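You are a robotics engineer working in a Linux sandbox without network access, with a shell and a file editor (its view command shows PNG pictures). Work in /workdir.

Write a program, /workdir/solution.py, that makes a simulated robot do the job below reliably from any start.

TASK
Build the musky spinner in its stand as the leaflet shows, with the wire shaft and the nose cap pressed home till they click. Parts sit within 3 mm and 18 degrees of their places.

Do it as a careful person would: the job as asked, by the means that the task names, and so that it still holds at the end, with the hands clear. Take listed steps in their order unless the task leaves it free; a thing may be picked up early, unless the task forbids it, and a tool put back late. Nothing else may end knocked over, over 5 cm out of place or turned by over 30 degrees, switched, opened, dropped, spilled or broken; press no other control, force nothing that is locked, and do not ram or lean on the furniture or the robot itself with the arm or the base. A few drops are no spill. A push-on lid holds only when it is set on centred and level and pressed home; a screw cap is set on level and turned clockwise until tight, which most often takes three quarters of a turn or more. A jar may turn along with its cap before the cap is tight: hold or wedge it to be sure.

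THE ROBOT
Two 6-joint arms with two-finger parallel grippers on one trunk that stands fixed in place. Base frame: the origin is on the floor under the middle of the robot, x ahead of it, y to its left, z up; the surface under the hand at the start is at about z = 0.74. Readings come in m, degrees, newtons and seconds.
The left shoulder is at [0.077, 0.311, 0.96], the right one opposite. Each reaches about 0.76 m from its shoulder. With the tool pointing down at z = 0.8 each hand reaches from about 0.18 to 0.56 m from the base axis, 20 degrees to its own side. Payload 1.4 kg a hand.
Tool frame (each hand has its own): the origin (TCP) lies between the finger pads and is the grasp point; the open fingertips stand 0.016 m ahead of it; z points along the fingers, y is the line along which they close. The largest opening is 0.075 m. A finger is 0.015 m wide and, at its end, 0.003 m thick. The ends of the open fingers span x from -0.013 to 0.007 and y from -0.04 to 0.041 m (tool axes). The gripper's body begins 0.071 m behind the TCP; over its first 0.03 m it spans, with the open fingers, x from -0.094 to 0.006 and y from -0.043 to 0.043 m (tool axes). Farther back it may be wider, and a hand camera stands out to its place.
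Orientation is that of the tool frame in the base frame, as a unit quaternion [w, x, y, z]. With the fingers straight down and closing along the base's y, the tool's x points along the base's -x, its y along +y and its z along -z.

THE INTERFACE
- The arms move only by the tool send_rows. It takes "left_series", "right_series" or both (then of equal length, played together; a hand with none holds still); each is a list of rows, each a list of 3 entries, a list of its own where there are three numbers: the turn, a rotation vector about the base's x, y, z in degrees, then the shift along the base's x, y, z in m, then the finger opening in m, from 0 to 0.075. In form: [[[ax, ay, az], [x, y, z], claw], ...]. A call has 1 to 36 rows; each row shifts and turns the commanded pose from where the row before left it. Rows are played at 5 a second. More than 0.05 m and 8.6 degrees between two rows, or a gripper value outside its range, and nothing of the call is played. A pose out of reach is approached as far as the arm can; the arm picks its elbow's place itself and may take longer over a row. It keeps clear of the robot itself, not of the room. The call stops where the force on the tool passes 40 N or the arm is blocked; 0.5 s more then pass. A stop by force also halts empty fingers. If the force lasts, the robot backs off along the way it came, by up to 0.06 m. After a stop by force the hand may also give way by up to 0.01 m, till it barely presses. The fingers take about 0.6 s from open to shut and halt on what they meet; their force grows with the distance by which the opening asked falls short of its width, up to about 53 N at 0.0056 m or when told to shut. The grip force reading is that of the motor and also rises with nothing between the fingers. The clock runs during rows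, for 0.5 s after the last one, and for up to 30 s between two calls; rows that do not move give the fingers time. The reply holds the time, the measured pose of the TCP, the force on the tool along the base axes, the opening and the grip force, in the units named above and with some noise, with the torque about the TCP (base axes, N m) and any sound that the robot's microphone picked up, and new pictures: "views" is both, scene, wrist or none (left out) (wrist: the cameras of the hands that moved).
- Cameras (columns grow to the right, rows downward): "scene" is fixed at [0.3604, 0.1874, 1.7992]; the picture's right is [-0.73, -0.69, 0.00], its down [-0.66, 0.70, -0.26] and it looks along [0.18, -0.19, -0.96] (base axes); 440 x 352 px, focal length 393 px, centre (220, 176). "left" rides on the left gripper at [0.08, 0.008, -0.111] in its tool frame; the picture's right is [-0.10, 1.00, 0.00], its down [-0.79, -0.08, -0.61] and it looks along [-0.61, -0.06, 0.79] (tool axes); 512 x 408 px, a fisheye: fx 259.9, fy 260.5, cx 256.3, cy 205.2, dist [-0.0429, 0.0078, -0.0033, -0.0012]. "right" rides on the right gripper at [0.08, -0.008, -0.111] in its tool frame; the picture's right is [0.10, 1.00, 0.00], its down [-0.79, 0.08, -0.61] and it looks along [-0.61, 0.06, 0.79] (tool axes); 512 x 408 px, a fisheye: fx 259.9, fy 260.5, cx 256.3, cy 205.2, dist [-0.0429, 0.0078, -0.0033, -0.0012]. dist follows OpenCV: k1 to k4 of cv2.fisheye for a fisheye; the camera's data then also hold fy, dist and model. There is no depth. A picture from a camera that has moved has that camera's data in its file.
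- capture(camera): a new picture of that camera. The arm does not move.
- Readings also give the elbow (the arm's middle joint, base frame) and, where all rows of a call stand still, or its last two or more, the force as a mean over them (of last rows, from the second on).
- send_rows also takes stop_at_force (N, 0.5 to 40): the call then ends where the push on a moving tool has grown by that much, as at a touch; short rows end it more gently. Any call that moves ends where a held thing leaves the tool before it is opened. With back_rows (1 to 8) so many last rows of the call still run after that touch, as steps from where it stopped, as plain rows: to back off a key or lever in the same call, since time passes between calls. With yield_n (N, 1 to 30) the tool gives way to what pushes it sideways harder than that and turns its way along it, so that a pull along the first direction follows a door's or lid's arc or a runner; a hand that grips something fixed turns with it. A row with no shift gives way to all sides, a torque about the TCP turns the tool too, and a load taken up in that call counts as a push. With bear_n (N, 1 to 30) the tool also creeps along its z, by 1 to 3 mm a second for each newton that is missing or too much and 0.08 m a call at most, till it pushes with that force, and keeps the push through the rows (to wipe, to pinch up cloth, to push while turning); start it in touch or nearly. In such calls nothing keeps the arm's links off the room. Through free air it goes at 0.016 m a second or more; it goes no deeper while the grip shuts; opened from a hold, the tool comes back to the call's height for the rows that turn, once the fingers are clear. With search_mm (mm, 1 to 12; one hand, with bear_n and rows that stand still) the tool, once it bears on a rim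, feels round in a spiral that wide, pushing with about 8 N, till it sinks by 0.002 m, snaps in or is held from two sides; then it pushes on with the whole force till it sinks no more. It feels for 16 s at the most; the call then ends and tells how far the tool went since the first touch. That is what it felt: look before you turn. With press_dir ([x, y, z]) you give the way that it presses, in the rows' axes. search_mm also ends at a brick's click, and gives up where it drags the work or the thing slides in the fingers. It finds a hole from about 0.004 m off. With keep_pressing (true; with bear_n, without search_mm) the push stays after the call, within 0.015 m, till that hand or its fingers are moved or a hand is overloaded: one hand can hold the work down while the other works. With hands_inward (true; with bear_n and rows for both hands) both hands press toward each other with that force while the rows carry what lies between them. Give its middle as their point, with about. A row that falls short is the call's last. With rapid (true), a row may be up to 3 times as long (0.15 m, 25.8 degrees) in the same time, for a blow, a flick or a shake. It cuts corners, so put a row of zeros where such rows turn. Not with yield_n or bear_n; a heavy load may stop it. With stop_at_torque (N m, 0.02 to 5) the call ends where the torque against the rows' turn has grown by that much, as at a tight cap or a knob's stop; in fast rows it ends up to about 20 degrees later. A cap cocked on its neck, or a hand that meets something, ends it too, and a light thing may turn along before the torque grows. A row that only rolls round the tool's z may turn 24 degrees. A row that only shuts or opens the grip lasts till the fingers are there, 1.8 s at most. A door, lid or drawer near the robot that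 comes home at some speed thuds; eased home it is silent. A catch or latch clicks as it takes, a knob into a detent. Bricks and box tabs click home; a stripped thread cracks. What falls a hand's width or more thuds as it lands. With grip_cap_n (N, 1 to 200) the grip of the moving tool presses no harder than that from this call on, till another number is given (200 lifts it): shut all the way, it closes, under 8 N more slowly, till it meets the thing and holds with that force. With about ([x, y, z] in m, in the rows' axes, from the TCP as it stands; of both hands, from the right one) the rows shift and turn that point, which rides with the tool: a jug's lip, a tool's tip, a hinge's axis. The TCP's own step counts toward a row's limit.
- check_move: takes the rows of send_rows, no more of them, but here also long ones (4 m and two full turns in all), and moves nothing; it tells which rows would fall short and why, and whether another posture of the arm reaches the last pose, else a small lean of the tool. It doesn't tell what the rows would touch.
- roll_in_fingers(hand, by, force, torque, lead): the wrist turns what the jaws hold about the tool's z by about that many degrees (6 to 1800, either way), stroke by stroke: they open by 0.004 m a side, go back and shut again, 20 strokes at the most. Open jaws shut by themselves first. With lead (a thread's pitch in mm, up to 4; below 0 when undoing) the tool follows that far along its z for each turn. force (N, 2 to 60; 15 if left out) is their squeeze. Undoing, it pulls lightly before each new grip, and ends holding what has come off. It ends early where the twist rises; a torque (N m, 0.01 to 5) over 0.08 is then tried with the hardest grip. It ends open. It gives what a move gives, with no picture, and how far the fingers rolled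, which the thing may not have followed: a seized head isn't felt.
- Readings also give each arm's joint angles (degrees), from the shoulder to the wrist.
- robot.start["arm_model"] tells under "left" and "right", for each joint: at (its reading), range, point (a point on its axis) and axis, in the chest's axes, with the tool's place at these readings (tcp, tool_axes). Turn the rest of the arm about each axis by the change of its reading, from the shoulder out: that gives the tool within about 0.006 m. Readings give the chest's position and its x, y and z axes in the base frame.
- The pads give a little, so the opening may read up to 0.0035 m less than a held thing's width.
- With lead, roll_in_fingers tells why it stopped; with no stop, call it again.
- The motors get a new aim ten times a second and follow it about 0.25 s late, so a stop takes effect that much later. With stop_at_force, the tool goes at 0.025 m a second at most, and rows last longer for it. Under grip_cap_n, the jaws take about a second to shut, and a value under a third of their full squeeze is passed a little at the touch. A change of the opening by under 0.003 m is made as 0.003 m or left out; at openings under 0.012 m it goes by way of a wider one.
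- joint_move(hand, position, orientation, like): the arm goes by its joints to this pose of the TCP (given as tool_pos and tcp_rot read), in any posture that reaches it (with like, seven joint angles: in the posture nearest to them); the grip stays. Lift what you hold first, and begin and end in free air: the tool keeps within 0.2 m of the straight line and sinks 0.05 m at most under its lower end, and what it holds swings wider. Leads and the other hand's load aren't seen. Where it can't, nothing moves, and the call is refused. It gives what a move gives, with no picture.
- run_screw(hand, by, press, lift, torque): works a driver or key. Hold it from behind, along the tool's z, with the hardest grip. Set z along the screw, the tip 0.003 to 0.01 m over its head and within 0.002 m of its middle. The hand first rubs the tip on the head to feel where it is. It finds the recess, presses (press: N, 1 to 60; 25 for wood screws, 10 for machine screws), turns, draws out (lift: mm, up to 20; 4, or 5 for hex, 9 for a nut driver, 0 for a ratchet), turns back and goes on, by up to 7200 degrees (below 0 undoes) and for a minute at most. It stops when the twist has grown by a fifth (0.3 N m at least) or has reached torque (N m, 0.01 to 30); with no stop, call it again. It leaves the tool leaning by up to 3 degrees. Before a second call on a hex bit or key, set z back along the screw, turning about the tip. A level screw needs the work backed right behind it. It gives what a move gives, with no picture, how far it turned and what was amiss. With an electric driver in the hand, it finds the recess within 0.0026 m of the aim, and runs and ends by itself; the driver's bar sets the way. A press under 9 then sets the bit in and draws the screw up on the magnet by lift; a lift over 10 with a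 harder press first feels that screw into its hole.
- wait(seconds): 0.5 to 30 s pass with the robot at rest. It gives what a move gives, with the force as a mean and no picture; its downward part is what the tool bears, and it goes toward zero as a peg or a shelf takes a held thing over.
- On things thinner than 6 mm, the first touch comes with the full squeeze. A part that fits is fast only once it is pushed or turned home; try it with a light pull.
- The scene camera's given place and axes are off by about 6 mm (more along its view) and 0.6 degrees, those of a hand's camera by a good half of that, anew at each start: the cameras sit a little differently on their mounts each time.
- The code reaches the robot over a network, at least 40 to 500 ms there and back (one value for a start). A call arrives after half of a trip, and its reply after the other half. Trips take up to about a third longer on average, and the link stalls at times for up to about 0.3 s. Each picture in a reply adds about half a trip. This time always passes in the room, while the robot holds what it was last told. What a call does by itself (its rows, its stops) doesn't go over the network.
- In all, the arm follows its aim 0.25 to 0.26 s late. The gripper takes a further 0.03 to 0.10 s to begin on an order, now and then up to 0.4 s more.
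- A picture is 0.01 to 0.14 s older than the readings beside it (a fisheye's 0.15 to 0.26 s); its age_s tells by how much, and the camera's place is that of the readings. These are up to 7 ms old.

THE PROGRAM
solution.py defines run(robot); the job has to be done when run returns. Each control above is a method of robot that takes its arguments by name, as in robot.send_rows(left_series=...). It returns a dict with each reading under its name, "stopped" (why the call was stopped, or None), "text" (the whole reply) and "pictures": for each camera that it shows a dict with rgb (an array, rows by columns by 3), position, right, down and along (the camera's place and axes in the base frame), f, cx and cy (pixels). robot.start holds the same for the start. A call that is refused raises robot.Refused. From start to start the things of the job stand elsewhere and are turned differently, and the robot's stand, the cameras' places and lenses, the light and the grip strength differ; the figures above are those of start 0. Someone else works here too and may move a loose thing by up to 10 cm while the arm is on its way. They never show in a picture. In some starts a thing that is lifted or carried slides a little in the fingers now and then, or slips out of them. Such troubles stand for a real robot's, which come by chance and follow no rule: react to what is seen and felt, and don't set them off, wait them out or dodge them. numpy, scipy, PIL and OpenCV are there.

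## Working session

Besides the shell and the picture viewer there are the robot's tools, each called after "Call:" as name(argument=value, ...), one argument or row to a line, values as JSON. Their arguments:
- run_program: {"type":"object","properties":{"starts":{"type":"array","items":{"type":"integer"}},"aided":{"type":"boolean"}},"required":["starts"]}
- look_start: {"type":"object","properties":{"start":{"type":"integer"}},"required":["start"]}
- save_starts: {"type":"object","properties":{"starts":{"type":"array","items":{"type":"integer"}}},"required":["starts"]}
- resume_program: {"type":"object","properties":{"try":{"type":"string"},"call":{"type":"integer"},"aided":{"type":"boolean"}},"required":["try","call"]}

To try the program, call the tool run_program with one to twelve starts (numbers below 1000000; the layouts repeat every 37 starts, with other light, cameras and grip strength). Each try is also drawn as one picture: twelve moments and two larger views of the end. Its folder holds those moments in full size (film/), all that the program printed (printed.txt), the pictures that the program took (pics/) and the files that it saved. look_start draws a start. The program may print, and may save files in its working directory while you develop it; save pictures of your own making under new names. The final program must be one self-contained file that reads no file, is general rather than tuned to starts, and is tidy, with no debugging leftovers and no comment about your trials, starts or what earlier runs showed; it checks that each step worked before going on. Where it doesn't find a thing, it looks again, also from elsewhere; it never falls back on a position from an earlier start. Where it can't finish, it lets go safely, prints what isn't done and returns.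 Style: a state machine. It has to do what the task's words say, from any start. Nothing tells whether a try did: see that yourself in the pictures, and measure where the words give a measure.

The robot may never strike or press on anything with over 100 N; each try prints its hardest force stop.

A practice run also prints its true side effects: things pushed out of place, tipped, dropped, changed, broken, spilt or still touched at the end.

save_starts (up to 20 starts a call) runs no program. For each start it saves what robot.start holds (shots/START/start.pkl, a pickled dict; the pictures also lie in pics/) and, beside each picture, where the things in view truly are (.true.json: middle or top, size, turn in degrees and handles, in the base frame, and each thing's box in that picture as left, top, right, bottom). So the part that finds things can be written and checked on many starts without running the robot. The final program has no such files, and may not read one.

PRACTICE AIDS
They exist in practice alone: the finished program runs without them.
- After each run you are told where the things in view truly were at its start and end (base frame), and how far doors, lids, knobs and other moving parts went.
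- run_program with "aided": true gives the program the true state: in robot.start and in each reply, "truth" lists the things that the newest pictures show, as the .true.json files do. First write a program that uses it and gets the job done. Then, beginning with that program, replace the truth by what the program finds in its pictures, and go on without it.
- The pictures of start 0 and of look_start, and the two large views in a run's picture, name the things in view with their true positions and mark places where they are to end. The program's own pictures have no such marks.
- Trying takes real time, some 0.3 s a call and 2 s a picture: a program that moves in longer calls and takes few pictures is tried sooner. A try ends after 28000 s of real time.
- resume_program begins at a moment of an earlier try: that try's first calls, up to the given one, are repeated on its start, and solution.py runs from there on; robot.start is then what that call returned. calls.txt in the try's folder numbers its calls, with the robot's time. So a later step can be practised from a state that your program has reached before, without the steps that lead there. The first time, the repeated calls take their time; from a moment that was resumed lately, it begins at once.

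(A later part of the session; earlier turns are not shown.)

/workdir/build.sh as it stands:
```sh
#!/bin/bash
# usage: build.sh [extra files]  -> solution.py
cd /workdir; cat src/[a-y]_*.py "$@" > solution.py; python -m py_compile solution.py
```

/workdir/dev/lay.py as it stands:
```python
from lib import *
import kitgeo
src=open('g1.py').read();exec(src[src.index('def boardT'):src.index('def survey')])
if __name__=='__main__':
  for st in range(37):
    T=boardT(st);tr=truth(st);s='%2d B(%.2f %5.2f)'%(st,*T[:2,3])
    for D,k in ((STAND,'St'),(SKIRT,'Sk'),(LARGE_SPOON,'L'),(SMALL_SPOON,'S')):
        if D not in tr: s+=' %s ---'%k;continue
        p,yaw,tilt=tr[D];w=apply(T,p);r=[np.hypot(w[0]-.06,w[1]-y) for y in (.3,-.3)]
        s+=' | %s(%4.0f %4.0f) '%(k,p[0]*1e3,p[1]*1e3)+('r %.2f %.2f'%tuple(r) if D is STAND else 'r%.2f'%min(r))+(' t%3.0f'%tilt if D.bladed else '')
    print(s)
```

```bash
cd /workdir && cat src/g_job.py; cat dev/hook.py dev/ed.py
```

```text
# ---------------------------------------------------------------- the job

PROBES = np.array([0, 1.8, -1.8, 3.6, -3.6]) * MM
PATIENCE = 8


class Job:
    """The state machine. Each state does one step, checks it and returns the next state.

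    survey, find, arrange, then for each part: choose, fetch, offer, align, thread, lower, (press,) release, check;
    then inspect and finish. A thing that stands badly goes from fetch to set_down. Any trouble leads to recover."""

    def __init__(self, robot):
        self.bench = Bench(robot)
        self.planner = Planner(self.bench)
        self.surveyed, self.built, self.setbacks, self.faults = False, [], [], []
        self.part = self.hand = self.grasp = self.target = None
        self.yaw, self.bias, self.probes, self.offers = 0.0, np.zeros(3), 0, 0

    def run(self):
        state = self.survey
        while state:
            state = self.advance(state)

    def advance(self, state):
        try:
            return state()
        except Trouble as trouble:
            print(f'{state.__name__}: {trouble}')
            self.setbacks.append(trouble)
            if state in (self.give_up, self.finish):
                return self.finish if state == self.give_up else self.report
            return self.recover if len(self.setbacks) < PATIENCE else self.give_up

    @property
    def stand(self):
        return self.bench.things[STAND]

    # -- getting ready

    def survey(self):
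        bench = self.bench
        bench.first_look()
        bench.find_board()
        bench.refine_arms((6, 4, 3, 2, 1.5))
        bench.refine_arms((3, 2, 1.5))
        bench.views += bench.scan(ON_BOARD)
        bench.refine_arms((3, 2, 1.5))
        self.surveyed = True
        return self.find

    def find(self):
        for design in list(self.bench.missing):
            self.bench.locate(design)
        self.bench.views = []
        return self.arrange

    def arrange(self):
        """Brings the stand to where both hands work well, and a spoon that could topple out of reach nearer."""
        bench, planner = self.bench, self.planner
        spoon = bench.things.get(LARGE_SPOON)
        place = planner.stand_place()
        if planner.awkwardness(self.stand.p) < max(0.03, planner.awkwardness(place) + 0.012):
            place = self.stand.p
        if spoon and spoon.T[2, 2] > 0.7 and min(hand.span(spoon.p) for hand in bench.hands) > 0.6:
            return self.make_way(LARGE_SPOON, place)
        if np.linalg.norm(place - self.stand.p) == 0:
            if not self.built:
                bench.measure(STAND)
            return self.choose
        for design, body in bench.things.items():
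            gap = np.linalg.norm((skin_of(body.pieces, body.T) - place)[:, :2], axis=1).min()
            if design is not STAND and gap < 0.066:
                return self.make_way(design, place)
        bench.measure(STAND)
        self.part = STAND
        self.grasp, self.target = planner.shift(STAND, [place])
        return self.fetch

    def make_way(self, design, reserved):
        """Plans to set a loose part at a place that is easy to reach and clear of a reserved one."""
        self.bench.measure(design)
        places = self.planner.free_places(design, self.bench.things[design].p, self.bench.hands, reserved)
        self.part = design
        self.grasp, self.target = self.planner.shift(design, places)
        return self.fetch

    # -- taking a part

    def choose(self):
        bench, planner = self.bench, self.planner
        if len(self.built) == len(LEAFLET):
            return self.inspect
        self.part = design = LEAFLET[len(self.built)]
        if not bench.seated(design):
            bench.measure(design)
        self.grasp, self.target = planner.building_grasp(design, bench.things[design].T), None
        if self.grasp is None:
            places = planner.free_places(design, bench.things[design].p, bench.hands)
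            self.grasp, self.target = planner.shift(design, places, build=True)
        return self.fetch

    def fetch(self):
        bench, design, grasp = self.bench, self.part, self.grasp
        self.hand = hand = grasp.hand
        self.offers = 0
        view = hand.view(bench.travel(hand, grasp.q, grasp.opening, picture=True))
        part = bench.loosened(design, bench.things[design].T, 0.7 * MM, 1.5 * DEG)
        bench.register(view, 1 * MM, 0.2 * DEG, (6, 4, 3, 2, 1.5), [part], [design])
        if match(part) < 0.4:
            bench.lose(design, part.p)
            raise Trouble(f'the {design.name} is not where it was')
        hand.drift = view.T @ inverse(hand.T @ hand.mount)
        goal = part.T @ grasp.approach
        hand.settle(backed(goal, 16 * MM), 2 * MM)
        hand.glide(backed(goal, 7 * MM), 0.003)
        hand.settle(goal)
        hand.held = Body(part.pieces, grasp.closed(inverse(hand.T) @ part.T))
        del bench.things[design]
        hand.grip(0, 20)
        hand.grip(0)
        if not self.holding():
            raise Trouble(f'the {design.name} is not between the fingers')
        start = hand.T
        hand.bear(design.weight)
        hand.glide(shifted(start, 10 * MM * UP), 0.002)
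        self.fit_held([hand.view(hand.glide(shifted(start, LIFT * UP), 0.004, picture=True))], [])
        return self.offer if self.target is None else self.set_down

    def holding(self):
        hand = self.hand
        return hand.claw == 0 and max(0.8 * MM, self.grasp.width - 5 * MM) < hand.opening < self.grasp.width + 5 * MM

    def fit_held(self, views, others):
        """Fits the held part, which may have slid between the pads or turned about them.

        The first view is the hand's own, which cannot judge depth. From the side, the fingers hide all of a bead,
        and too much of the other small parts to judge their tilt."""
        hand, design, pieces = self.hand, self.part, self.hand.held.pieces
        views = views[:1] if design.tiny else views
        sight, across = unit((PAD - hand.mount[:3, 3]) * [1, 0, 1]), np.array([0.0, 1.0, 0.0])
        axes = hand.T[:3, :3] @ np.column_stack([sight, across, cross(sight, across)])
        others = [Body(b.pieces, b.T, weight=0) for b in others]
        turn = 0.1 * DEG if design.small else 1 * DEG if self.grasp.normal is None else 3 * DEG

        def fitted(T):
            body = Body(pieces, T, [0.7 * MM * (len(views) > 1), 0.3 * MM, 1 * MM, turn, 2 * turn, turn], axes)
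            fit(views, [body] + others, (4, 2.5, 2, 1.5))
            return body

        part = fitted(hand.T @ hand.held.T)
        if min(match(part, k) for k in range(len(views))) < 0.6:
            T, pads, steps = part.prior, hand.pads, np.arange(-7, 8)
            moves = [(axes[:, 2] * MM, 0 * UP), (0 * UP, axes[:, 1] * 3 * DEG * (not design.small)),
                     (axes[:, 0] * MM * (len(views) > 1), 0 * UP)]
            for shift, swing in 2 * [move for move in moves if np.any(move)]:
                poses = [pose(pads + k * shift, rot(k * swing)) @ pose(-pads) @ T for k in steps]
                scores = [sum(support(v, Body(pieces, P), others) for v in views) for P in poses]
                T = poses[np.argmax(scores * (1 - 0.002 * steps ** 2))]
            slid = fitted(T)
            part = slid if match(slid) > match(part) + 0.12 else part
        self.seen = part
        if match(part) < (0.4 if self.target is None else 0.2):
            raise Trouble(f'the {design.name} does not show in the fingers')
        hand.held.T = inverse(hand.T) @ part.T

    def set_down(self):
        bench, hand, design = self.bench, self.hand, self.part
        above = hand.solve(shifted(self.target, LIFT * UP))
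        bench.travel(hand, above, speed=0.015, hold=2)
        hand.settle(shifted(self.target, 10 * MM * UP), 3 * MM)
        hand.glide(shifted(self.target, -1 * MM * UP), 0.002, free=False, hold=2)
        hand.bear(0.0)
        self.let_go(hand.T @ hand.held.T)
        hand.glide(backed(hand.T, STANDOFF), 0.004)
        return self.arrange

    def let_go(self, T):
        """Opens the fingers, and notes that what they held is at T."""
        hand = self.hand
        self.bench.things[self.part] = hand.held
        self.bench.place(self.part, T)
        hand.held, hand.burden = None, 0.0
        hand.grip(self.grasp.opening)

    # -- building it in

    def tool_for(self, height):
        """The tool's pose that puts the held part on the stand's axis with its foot at that height."""
        return self.stand.T @ pose(UP * height + self.bias, yawed(self.yaw)) @ inverse(self.hand.held.T)

    def offset(self):
        """How far the held part's leading end is aside from its way, the height of its foot, and its tilt."""
        T = inverse(self.stand.T) @ self.hand.T @ self.hand.held.T
        lead = apply(T, -UP * TANG * (self.part is SHAFT)) - self.bias
        return math.hypot(*lead[:2]), T[2, 3], angle_between(T[:3, 2], UP)

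    def offer(self):
        """One hand brings the part over the stand while the other goes to watch it from the side."""
        bench, hand, design = self.bench, self.hand, self.part
        watcher = bench.other(hand)
        self.bias, self.probes, self.offers, hand.clicked = np.zeros(3), 0, self.offers + 1, False
        turn = self.planner.turn_at_stand(design, hand, hand.held.T)
        if turn is None:
            raise Trouble(f'the {design.name} cannot be brought to the stand')
        self.yaw = turn[1]
        above, below = (hand.solve(self.tool_for(z)) for z in (hover_height(design), release_height(design, hand.held.T)))
        top, elevations = (STAND.height, (20, 30, 40)) if design is SHAFT else (TIP, (-8, 2, 12))
        T = hand.tool_at(above)
        post = self.planner.post(watcher, self.stand.p + UP * top, yaw_of(T[:3, 2] + T[:3, 0]),
                                 np.roll(elevations, 1 - self.offers),
                                 [hand.cloud(q) for q in np.linspace(above, below, 4)])
        if post is None:
            raise Trouble('there is no place to watch from')
        bench.travel(watcher, post, WIDE)
        bench.travel(hand, above, speed=0.025, hold=2)
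        if np.abs(watcher.q - post).max() > 8 * DEG:
            bench.travel(watcher, post, hold=2)
        return self.align

    def observe(self, reaches, reply=None):
        """Fits the stand and the held part to both cameras' pictures, and corrects both hands' poses by that."""
        hand, watcher = self.hand, self.bench.other(self.hand)
        mine, theirs = hand.view(reply), watcher.view()
        theirs.loosen([1.2 * MM] * 3 + [0.2 * DEG] * 3)
        fingers, mine.own = Body(gripper(hand.opening), hand.T), []
        stand = Body(self.stand.pieces, self.stand.T, [2 * MM, 2 * MM, 1 * MM, 0.3 * DEG, 0.3 * DEG, 0])
        fit([mine, theirs], [fingers, stand, Body(hand.held.pieces, hand.T @ hand.held.T, weight=0)], reaches)
        self.col = stand
        if min(match(stand, 0), match(stand, 1)) < 0.35:
            raise Trouble('the stand does not show where it should')
        watcher.drift = stand.prior @ inverse(stand.T) @ theirs.T @ inverse(theirs.prior) @ watcher.drift
        self.fit_held([mine, theirs.loosen([0] * 6)], [fingers, stand])
        hand.drift = stand.prior @ inverse(stand.T) @ hand.drift

    def align(self):
        """Comes down in stages, correcting at each."""
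        hand, entry = self.hand, entry_height(self.part)
        self.observe((7, 5, 3, 2, 1.5))
        for stage, gap in enumerate((12, 7, 4, 4, 4, 4, 4, 4)):
            self.observe((4, 2.5, 2, 1.5), hand.glide(self.tool_for(entry + gap * MM), 0.003, picture=True))
            aside, _, tilt = self.offset()
            if stage and aside < (0.7 + 0.1 * stage) * MM and tilt < (2 + 0.3 * stage) * DEG:
                return self.thread
        raise Trouble(f'the {self.part.name} does not line up')

    def thread(self):
        """Sets the part on; where it stays up, it is tried a little nearer and farther."""
        hand, entry = self.hand, entry_height(self.part)
        depth = unit((hand.T[:3, :3] @ (PAD - hand.mount[:3, 3])) * [1, 1, 0])
        hand.glide(self.tool_for(entry - 6 * MM), 0.0015, free=False, hold=2)
        if self.offset()[1] > entry - 3 * MM:
            hand.stir(1.8 * MM)
        if self.offset()[1] < entry - 2.5 * MM and self.is_on(depth):
            return self.lower
        hand.glide(self.tool_for(entry + 12 * MM), 0.002, hold=2)
        self.probes += 1
        if self.probes == len(PROBES):
            raise Trouble(f'the {self.part.name} does not go on')
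        self.bias = PROBES[self.probes] * depth
        return self.align

    def is_on(self, depth):
        """Whether the part has gone on and not past: a small one is tugged both ways, the others are seen there."""
        hand, entry = self.hand, entry_height(self.part)
        hand.glide(self.tool_for(entry - 9 * MM), 0.0015, free=False, hold=2)
        if self.offset()[1] > entry - 5 * MM:
            return False
        if self.part.small:
            ends = [hand.sway(np.outer(steps, depth) * MM) for steps in ((3, 6), (-4, -8, -12), (3, 6))]
            self.tugged = (ends[0] - ends[1]) @ depth
            return (ends[0] - ends[1]) @ depth < 4.6 * MM
        self.observe((6, 4, 2.5, 2, 1.5))
        return self.offset()[0] < 3 * MM

    def lower(self):
        """Carries the part down. A loose part is held lightly, so that it can follow the wire."""
        hand, design = self.hand, self.part
        height, end = self.offset()[1], release_height(design, hand.held.T)
        if design in PRESSED:
            hand.glide(self.tool_for(max(end, height - 5 * MM)), 0.002, free=False, hold=1)
            return self.press
        try:
            for stage in np.linspace(height, end, math.ceil(max(height - end, 1e-4) / 0.025) + 1)[1:]:
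                hand.glide(self.tool_for(stage), 0.003, hold=1, grip_cap_n=10)
                if self.offset()[1] > stage + 8 * MM:
                    break
        except Trouble as trouble:
            print(f'The {design.name} is let go early: {trouble}')
        return self.release

    def press(self):
        """Pushes straight down, in strokes that grow till the click is heard."""
        hand = self.hand
        for force in (8, 12, 16, 20, 24, 28, 28, 32):
            if force > 20:
                self.observe((4, 2.5, 2, 1.5))
            if hand.stroke(self.tool_for(self.offset()[1]), force) < force and not hand.clicked:
                print(f'The {hand.name} arm has no room to push with {force} N.')
            if hand.clicked:
                return self.release
        raise Trouble(f'the {self.part.name} has not clicked')

    def release(self):
        hand = self.hand
        self.let_go(self.stand.T @ pose(UP * seat_height(self.part), yawed(self.yaw)))
        away = -unit((hand.T[:3, 2] + hand.T[:3, 0]) * [1, 1, 0]) + 0.3 * UP
        hand.glide(shifted(hand.T, 0.04 * away), 0.005, hold=2)
        return self.check

    def fit_on_stand(self, views, parts):
        """Fits parts, given with their poses, to views of the stand; tells how each differs, or None if unseen."""
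        bodies = [Body(d.pieces, T, [1 * MM, 1 * MM, 2.5 * MM, 1 * DEG, 1 * DEG, 6 * DEG * d.bladed]) for d, T in parts]
        stand = Body(self.stand.pieces if len(parts) == 1 else STAND.pieces, self.stand.T,
                     [1 * MM, 1 * MM, 0.5 * MM, 0.2 * DEG, 0.2 * DEG, 0])
        fit([view.loosen([0.7 * MM] * 3 + [0.15 * DEG] * 3) for view in views], bodies + [stand], (5, 3, 2, 1.5))
        self.seen = bodies
        return [difference(inverse(stand.T) @ b.T, inverse(stand.prior) @ b.prior) if match(b) > 0.5 else None
                for b in bodies]

    def check(self):
        """Sees that the part sits in its place, and from then on counts it as a piece of the stand."""
        bench, design = self.bench, self.part
        T = bench.things[design].T
        off, = self.fit_on_stand([hand.view() for hand in bench.hands], [(design, T)])
        if off is None:
            views = bench.look_at(middle_of(design, T), elevations=(15, 25, 5), without=[design, STAND])
            off, = self.fit_on_stand(views, [(design, T)])
        if off is None:
            bench.lose(design, T[:3, 3])
            raise Trouble(f'the {design.name} is not on the stand')
        self.off = off
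        if design in PRESSED and not self.hand.clicked:
            bench.place(design, shifted(T, off[:3]))
            raise Trouble(f'the {design.name} is not pressed home')
        local = inverse(self.stand.T) @ bench.things.pop(design).T @ pose(R=yawed(off[5]))
        self.stand.pieces = self.stand.pieces + [piece.placed(local) for piece in design.pieces]
        if design is LARGE_SPOON:
            self.planner.spoon_yaw = yaw_of(local[:3, 0])
        self.built.append((design, local))
        self.setbacks = []
        return self.choose

    # -- ending

    def inspect(self):
        """Looks at the whole spinner once more; the shaft is hidden by now."""
        parts = [(design, self.stand.T @ local) for design, local in self.built]
        views = self.bench.look_at(self.stand.p + 0.17 * UP, distances=(0.24, 0.28, 0.33), elevations=(15, 25, 5),
                                   dip=12, without=[STAND])
        self.offs = self.fit_on_stand(views, parts)
        self.faults = [design for (design, _), off in zip(parts, self.offs)
                       if design is not SHAFT and (off is None or abs(off[2]) > 3 * MM)]
        return self.finish

    def finish(self):
        for hand in self.bench.hands if self.surveyed else []:
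            self.bench.park(hand)
        return self.report

    def report(self):
        undone = LEAFLET[len(self.built):]
        if undone:
            print('Not done; still to be built in:', ', '.join(design.name for design in undone))
        elif self.faults:
            print('Built, but not seen in place at the end:', ', '.join(design.name for design in self.faults))
        else:
            print('The spinner is built.')

    # -- when something goes wrong

    def over_stand(self):
        return self.part is not STAND and np.linalg.norm((self.hand.pads - self.stand.p)[:2]) < 0.02

    def recover(self):
        """Gets the working hand clear, and picks the step to go on from."""
        bench, hand = self.bench, self.hand
        if not self.surveyed:
            return self.survey
        if hand is None or hand.held is None:
            return self.find
        hand.play_rows([], hold=2)
        if not self.holding():
            if self.over_stand():
                return self.release
            hand.bear(0.0)
            self.let_go(hand.T @ hand.held.T)
            bench.lose(self.part, hand.pads)
            if hand.pads[2] < 0.07:
                hand.glide(backed(hand.T, STANDOFF), 0.004)
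            return self.find
        if self.over_stand():
            rise = hover_height(self.part) + 0.01 - self.offset()[1]
            hand.glide(shifted(hand.T, UP * max(rise, 1 * MM)), 0.003)
        if self.target is not None:
            return self.set_down
        if 0 < self.offers < 3 - self.part.tiny and STAND not in bench.missing:
            bench.measure(STAND)
            return self.offer
        self.target = self.planner.drop_off(self.part, self.grasp, hand.held.T)
        return self.set_down

    def give_up(self):
        """Leaves what is in the hand on the wire if it is there, else on the board."""
        hand = self.hand
        if hand and hand.held:
            if self.over_stand() and self.offset()[1] < entry_height(self.part) - 4 * MM:
                self.release()
            else:
                self.target = self.target if self.part is STAND else self.planner.drop_off(self.part, self.grasp, hand.held.T)
                self.set_down()
        return self.finish


def run(robot):
    Job(robot).run()


# ======================= development hooks (not part of the final program)
import pickle, time, os, sys, traceback, glob, io
np.set_printoptions(precision=2, suppress=True, linewidth=170)
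U6 = np.array([1e3, 1e3, 1e3, 57.3, 57.3, 57.3])
_LOG = open('log.txt', 'w') if os.path.basename(os.getcwd())[:3].isdigit() else sys.stdout
def LOG(*a): print(*a, file=_LOG, flush=True)
class Recorder:
    def __init__(s, robot, n=0):
        s._r = robot; s.start = robot.start; s.Refused = robot.Refused; s.n = n; s.t = robot.start['time']
        s.f = open('rec.pkl', 'wb'); s._put('start', {}, robot.start)
    def _put(s, name, kw, r):
        r2 = dict(r); r2['n'] = s.n; r2['pictures'] = {c: {**p, 'rgb': cv2.imencode('.png', p['rgb'])[1]} for c, p in (r.get('pictures') or {}).items()}
        pickle.dump((name, kw, r2), s.f); s.f.flush(); s.t = r.get('time', s.t); s.last = r
    def __getattr__(s, name):
        f = getattr(s._r, name)
        def call(**kw):
            r = f(**kw); s.n += 1; s._put(name, kw, r)
            for l in r.get('text', '').split('\n'):
                if not l.startswith(('time', 'left_', 'right_', 'chest', 'taken', 'stops so far')) and 'joints allow' not in l and l.strip() and 'picture' not in l: LOG('   [%d] TEXT' % s.n, l.replace('hand out of reach, approached as far as the arm can', 'SHORT')[:170])
            return r
        return call
_G = globals()
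_NAMED = {id(v): k for k, v in list(_G.items()) if isinstance(v, (Design, type)) and getattr(v, '__module__', None) == Design.__module__ or k in ('PEGS',)}
for _d in [STAND] + LEAFLET: _NAMED[id(_d.pieces)] = 'P:' + _NAMED[id(_d)]
class _Pick(pickle.Pickler):
    def persistent_id(s, o):
        if isinstance(o, Recorder) or type(o).__name__ == 'Replay': return 'robot'
        return _NAMED.get(id(o))
def save_job(job, state, path):
    views, job.bench.views = job.bench.views, []
    with open(path, 'wb') as f: _Pick(f).dump((job, state))
    job.bench.views = views
def load_job(path, robot):
    class U(pickle.Unpickler):
        def persistent_load(s, k): return robot if k == 'robot' else _G[k[2:]].pieces if k.startswith('P:') else _G[k]
    return U(open(path, 'rb')).load()
def draw(view,bodies,centre=None,half=50,s=4,gain=1.6,reach=1.5):
    c=view.centre if centre is None else (view.project(centre) if len(centre)==3 else np.array(centre))
    hx,hy=(half,half) if np.isscalar(half) else half
    x0,y0=int(c[0]-hx),int(c[1]-hy)
    M=np.array([[s,0,-(x0-.5)*s-.5],[0,s,-(y0-.5)*s-.5]],float)
    im=cv2.warpAffine((np.clip(view.image*gain/255,0,1)**.8*255).astype(np.uint8),M,(int(2*hx*s),int(2*hy*s)),flags=cv2.INTER_CUBIC)
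    if bodies is not None:
      for o in outlines(view,bodies):
        off,cl=find_edges(view,o,reach)
        for u,d,k in zip(o.uv[o.usable],off,cl):
            p=(M@np.r_[u,1]*16).astype(int);cv2.circle(im,tuple(map(int,p)),14 if s>2 else 9,(0,255,0) if k>.4 and abs(d)<.7 else (255,0,0) if k>.4 else (0,120,255),-1,cv2.LINE_AA,4)
    return np.ascontiguousarray(im[::-1,::-1])
_fit = fit; LAST = []; REC = [None]; STATE = ['']
def fit(views, bodies, *a):
    _fit(views, bodies, *a); LAST[:] = [views, bodies]
def snap(tag, centre, half=50, s=3):
    try:
        views, bodies = LAST; os.makedirs('fits', exist_ok=True)
        if views: cv2.imwrite('fits/%03d_%s.png' % (REC[0].n, tag), np.hstack([draw(v, bodies, centre, half, s) for v in views])[..., ::-1])
    except Exception as e: LOG('snap failed', repr(e))
def wrap_method(cls, name, after):
    if not hasattr(cls, name): return
    f = getattr(cls, name)
    def g(self, *a, **k):
        try: return f(self, *a, **k)
        finally:
            try: after(self, *a, **k)
            except Exception as e: LOG('hook', name, 'failed', repr(e))
    g.__name__ = name; setattr(cls, name, g)
def loose(): return [b for b in LAST[1] if len(b.x)]
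def ms(b): return '/'.join('%.2f(%d)' % (match(b, i), b.seen[i, 0]) for i in range(len(b.seen)))
def _observe(j, *a):
    part, col = j.seen, j.col; T = inverse(j.stand.T) @ j.hand.T @ j.hand.held.T; v = OBS[0]
    LOG('   [%d] obs foot' % REC[0].n, T[:3, 3] * 1e3, 'tilt %.1f' % (j.offset()[2] / DEG), 'part', ms(part), (difference(part.T, part.prior) * U6)[:3], 'col', ms(col), (apply(col.T, UP * T[2, 3]) - apply(col.prior, UP * T[2, 3])) * 1e3,
        'w %.0f %.0fdeg' % (np.linalg.norm(v[1].p - part.p) * 1e3, angle_between(v[1].p - part.p, v[0].p - part.p) / DEG) if a[0][0] > 5 else '')
    LAST[:] = [v, [OBS[1][0], col, part]]; snap('observe', j.hand.pads - UP * (.015 if not j.part.bladed else .02), (42, 50))
wrap_method(Job, 'observe', _observe)
OBS = [None, None]
_fh = Job.fit_held
def fit_held(j, views, others):
    OBS[:] = views, others; before = j.hand.held.T.copy()
    try: _fh(j, views, others)
    finally:
        b = j.seen; d = difference(j.hand.held.T, before) * U6
        if len(views) == 1:
            LOG('   [%d] held' % REC[0].n, ms(b), d, 'opening %.1f' % (j.hand.opening * 1e3)); LAST[:] = [views, [b]]; snap('held', j.hand.pads, 60)
        elif np.abs(d[:3]).max() > 1.5 or np.abs(d[3:]).max() > 3: LOG('   SLID', d)
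Job.fit_held = fit_held
def _check(j):
    b = j.seen[0]; LOG('   [%d] check' % REC[0].n, ms(b), getattr(j, 'off', np.zeros(6)) * U6, 'yaw %.0f' % (yaw_of(b.T[:3, 0]) / DEG)); snap('check', b.p, 60)
wrap_method(Job, 'check', _check)
def _inspect(j):
    for (d, _), b, o in zip(j.built, j.seen, j.offs): LOG('   inspect', d.name, ms(b), None if o is None else o * U6)
    snap('inspect', j.stand.p + UP * .17, (60, 140), 2)
wrap_method(Job, 'inspect', _inspect)
def _measure(b, design, *a): x = loose()[0]; LOG('   [%d] measure' % REC[0].n, design.name, ms(x), x.p * 1e3, 'tilt %.0f' % (angle_between(x.T[:3, 2], UP) / DEG), difference(x.T, x.prior) * U6); snap('measure', middle_of(design, x.T), 55)
wrap_method(Bench, 'measure', _measure)
_search = Bench.search
def search(b, design, views, *a):
    q, x = _search(b, design, views, *a)
    LOG('   [%d] search' % REC[0].n, design.name, '%.2f' % q, len(views), *((middle_of(design, x.T) * 1e3, 'tilt %.0f' % (angle_between(x.T[:3, 2], UP) / DEG)) if x else ()))
    if x: LAST[:] = [b.best_views(views, x.p, 3), [x]]; snap('search_' + design.name.split()[0], middle_of(design, x.T), 40)
    return q, x
Bench.search = search
def _register(b, view, *a, **k):
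    if STATE[0] in ('fetch',) and loose():
        x = loose()[0]; LOG('   [%d] register' % REC[0].n, int(view.matched), (difference(view.T, view.tool @ view.hand.mount) * U6)[:3], 'part', ms(x), (difference(x.T, x.prior) * U6)[:3]); snap('pick', x.p, 70)
wrap_method(Bench, 'register', _register)
def _glide(h, T, *a, **k):
    if VERBOSE: LOG('      [%d] glide miss' % REC[0].n, (apply(h.T, PAD) - apply(T, PAD)) * 1e3, np.degrees(difference(h.T, T)[3:]), 'F', h.force)
wrap_method(Hand, 'glide', _glide)
wrap_method(Job, 'is_on', lambda j, d: LOG('   [%d] is_on' % REC[0].n, 'offset', np.array(j.offset()[:2]) * 1e3, 'tug %.1f' % (getattr(j, 'tugged', 0) * 1e3)))
wrap_method(Hand, 'stir', lambda h, r: LOG('   [%d] STIR' % REC[0].n, r, apply(h.T, PAD) * 1e3))
def _rows(h, *a, **k):
    if STATE[0] == 'press': LOG('      [%d] press' % REC[0].n, apply(h.T, PAD) * 1e3, 'F', h.force, 'lag', np.degrees(h.aim - h.q), 'op %.1f' % (h.opening * 1e3))
wrap_method(Hand, 'play_rows', _rows)
_advance = Job.advance
def advance(job, state):
    R = REC[0]; STATE[0] = state.__name__; g = getattr(job, 'grasp', None)
    LOG('[%d] t=%.0f cpu=%.0f %s %s' % (R.n, R.t, time.process_time(), state.__name__, job.part.name if job.part else ''),
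        '%s lean %.0f cost %.1f q %s' % (g.hand.name + (' SHIFT' if job.target is not None else ''), angle_between(g.held[:3, 2], -UP) / DEG, g.cost, np.degrees(g.q).round()) if state.__name__ == 'fetch' else '')
    for k in ('seen', 'col'): job.__dict__.pop(k, None)
    if isinstance(R, Recorder): os.makedirs('states', exist_ok=True); save_job(job, state.__name__, 'states/%03d_%s.pkl' % (R.n, state.__name__))
    if STOP and STOP(job, state): return None
    n = len(job.setbacks); nxt = _advance(job, state)
    if len(job.setbacks) > n: LOG('   [%d] TROUBLE' % R.n, job.setbacks[-1])
    return nxt
Job.advance = advance
RESUME = None; STOP = None; VERBOSE = False
def run(robot):
    R = REC[0] = Recorder(robot)
    try:
        if RESUME:
            path = sorted(glob.glob('/workdir/runs/%s*/states/%03d_%s*.pkl' % RESUME))[0]; R.n = RESUME[1]
            job, name = load_job(path, R); state = getattr(job, name)
            while state: state = job.advance(state)
        else: Job(R).run()
    except Exception as e: LOG(''.join(l for l in traceback.format_exception(e) if ', in g\n' not in l)[-900:]); print(repr(e))
def sub(f,a,b,n=1):
    f=f if '/' in f else __import__('glob').glob('/workdir/src/%s_*.py'%f)[0]
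    s=open(f).read(); assert s.count(a)>=1,(f,a); open(f,'w').write(s.replace(a,b) if n==0 else s.replace(a,b,n))
def between(f,a,b,new):
    f=f if '/' in f else __import__('glob').glob('/workdir/src/%s_*.py'%f)[0]
    s=open(f).read(); i=s.index(a); j=len(s) if b is None else s.index(b,i+1); open(f,'w').write(s[:i]+new+s[j:])
```

```bash
cd /workdir && cat dev/dry.py dev/drun.sh
```

```text
"""planning-only dry run over the layouts: python dry.py first last"""
import sys,time,io,contextlib
from lay import *
V='-v' in sys.argv
class Fake:
    class Refused(Exception): pass
    def __init__(s,st): s.start=pickle.load(open(f'/workdir/shots/{st}/start.pkl','rb'))
def play_rows(h,aims,hold=0,picture=False,**o):
    if len(aims): h.aim=aims[-1];h.q=h.aim-h.lead(h.aim) if not h.burden else h.aim-h.lead(h.aim-h.lead(h.aim-h.lead(h.q)))
    h.opening=h.claw if h.claw>0 else JOB[0].grasp.width-.001;h.clicked=True
    return {}
def drive(h,path,free=True,opening=None,**o): h.claw=h.claw if opening is None else opening;h.q=h.aim=path[-1];h.opening=h.claw if h.claw>0 else h.opening;h.nrows+=len(path);return {}
Hand.play_rows=play_rows;Hand.drive=drive;Hand.bear=lambda h,w:None;Hand.nrows=0
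Hand.sway=lambda h,s:h.pads
class DV:
    def __init__(s,h): s.T=h.T@h.mount;s.p=s.T[:3,3]
Hand.view=lambda h,reply=None:DV(h)
Bench.register=lambda b,v,*a,**k:v
def measure(b,d):
    if len(b.look_at(middle_of(d,b.things[d].T),distances=(0.17,0.21,0.26,0.34),without=[d]))<2: OUT.append('FEWVIEWS')
Bench.measure=measure
import lib;lib.match=lambda *a:1.0
Bench.find_bore=lambda *a:None;Job.fit_held=lambda *a:None;Job.observe=lambda *a:None
Job.fit_on_stand=lambda j,v,p:[np.zeros(6) for _ in p]
Job.press=lambda j:(OUT.append('F%d/%.0f'%(j.hand.strength(j.hand.q),wrap(yaw_of(j.hand.T[:3,2])-j.hand.bearing(j.stand.p))/DEG)),j.release)[1]
_post=Planner.post
def post(p,w,point,facing,*a):
    q=_post(p,w,point,facing,*a)
    if q is not None:
        c=apply(w.tool_at(q),w.mount[:3,3]);d=np.linalg.norm(c-point);a=abs(wrap(yaw_of(point-c)-facing))/DEG
        if d>.26 or a<70: OUT.append('w%.0f/%.0f'%(d*100,a))
    return q
Planner.post=post
JOB=[None];OUT=[]
def setup(st,seed,topple=False):
    rng=np.random.default_rng(seed);job=JOB[0]=Job(Fake(st));b=job.bench;T=boardT(st);tr=truth(st)
    for h in b.hands:
        h.origin=np.zeros(3);h.errors=Hand.USUAL+Hand.SPREAD*rng.normal(size=24)*np.r_[.3,.5,.5,.5,.5,.5,.2,.1,[.5]*16]
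        h.origin=T[:3,3].copy();h.errors[0]+=0;h.q=np.radians([-12,-5,100,50,90,0])
    for D,(p,yaw,tilt) in tr.items():
        t=0 if tilt<45 or not D.bladed else [a for a in D.rests if a][0]
        if topple and D is LARGE_SPOON and t==0: t=110;p=p+yawed(rng.uniform(0,6.28))@[.025,0,0]
        b.place(D,resting(D,p,yawed(rng.uniform(0,2*math.pi) if D.bladed else 0)@rot([t*DEG,0,0])))
    job.surveyed=True;return job
if __name__=='__main__':
  a=[x for x in sys.argv[1:] if x[0]!='-'];seed=int(a[1]) if len(a)>1 else 0
  for st in eval(a[0]):
    job=setup(st,st+100*seed,(st+seed)%2);OUT[:]=[];state=job.arrange;t=time.time();n=0
    while state and n<150:
        k=len(job.setbacks);n+=1
        if state==job.fetch:
            g=job.grasp;OUT.append('%s%s%.0f%s'%(''.join(w[0] for w in job.part.name.split()),g.hand.name[0].upper(),angle_between(g.held[:3,2],-UP)/DEG,('*' if g.normal is None else '#') if job.target is not None else '')+('(%.1f)'%g.cost if g.cost>4 else ''))
        name=state.__name__
        with contextlib.redirect_stdout(io.StringIO()): state=job.advance(state)
        if len(job.setbacks)>k: OUT.append('!!%s: %s'%(name,job.setbacks[-1]));break
    print(st,'%.0fs'%(time.time()-t),'r %.2f %.2f'%tuple(h.span(job.stand.p) for h in job.bench.hands),' '.join(OUT),flush=True)
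#!/bin/bash
# drun.sh seed [list]: dry run on two processors
cd /workdir/dev; L=${2:-range(37)}
timeout 560 python dry.py "list($L)[0::2]" $1 > /tmp/d0.txt 2>&1 &
timeout 560 python dry.py "list($L)[1::2]" $1 > /tmp/d1.txt 2>&1; wait
cat /tmp/d0.txt /tmp/d1.txt | sort -n -s | sed -E 's/ s[LR]5[07] bw[LR]5[07] frb[LR]50 bb[LR]50 gb[LR]50/ ../; s/ wb[LR]50 srb[LR]50/ ../' | cut -c1-200
```

```bash
cd /workdir && sed -i 's/JOB\[0\].grasp.width-.001;/max(.002,JOB[0].grasp.width-.001);/' dev/dry.py && ./build.sh dev/hook.py && dev/drun.sh 0 "[10,13,15,18,19,20,21,22,23,24]"
```

```text
10 61s r 0.40 0.49 sL30* wsL58 F32/-33 .. ltsL50 .. stsL70# stsL90 ncL50 F32/-3
13 83s r 0.40 0.51 sL30* wsL58 F32/-36 .. ltsR124# ltsL90(4.1) .. stsL111# stsL90 ncL50 F32/4
15 44s r 0.39 0.51 sL30* wsL58 F32/-38 .. ltsR115# ltsR90 .. stsL82 ncL50 F32/2
18 53s r 0.37 0.50 sR30* wsL58 F32/-45 .. ltsR50 .. stsL100# stsL90 ncL50 F32/5
19 84s r 0.43 0.47 stsL111# sL30* wsL58 F32/-31 .. ltsR82# ltsR90 .. stsL110* stsL90 ncL50 F32/-1
20 50s r 0.39 0.51 ltsR50* sL30* wsL58 F32/-39 .. ltsL50 .. stsL121# stsL90 ncL50 F32/1
21 60s r 0.40 0.50 sL30* wsL58 F32/-37 .. ltsR131#(4.4) ltsL116# ltsL90 .. stsL88# stsL90 ncL50 F32/3
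22 68s r 0.40 0.50 stsL88# sL30* wsL58 F32/-36 .. ltsL91# ltsL90 .. stsL90 ncL50 F32/4
23 65s r 0.38 0.51 sL30* wsL58 F32/-45 .. ltsL130# ltsL110* ltsL90 .. stsL112# stsL90 ncL50 F32/5
24 42s r 0.41 0.50 sL30* wsL58 F30/-27 .. ltsR50 .. stsL78# stsL90 ncL50 F32/3
```

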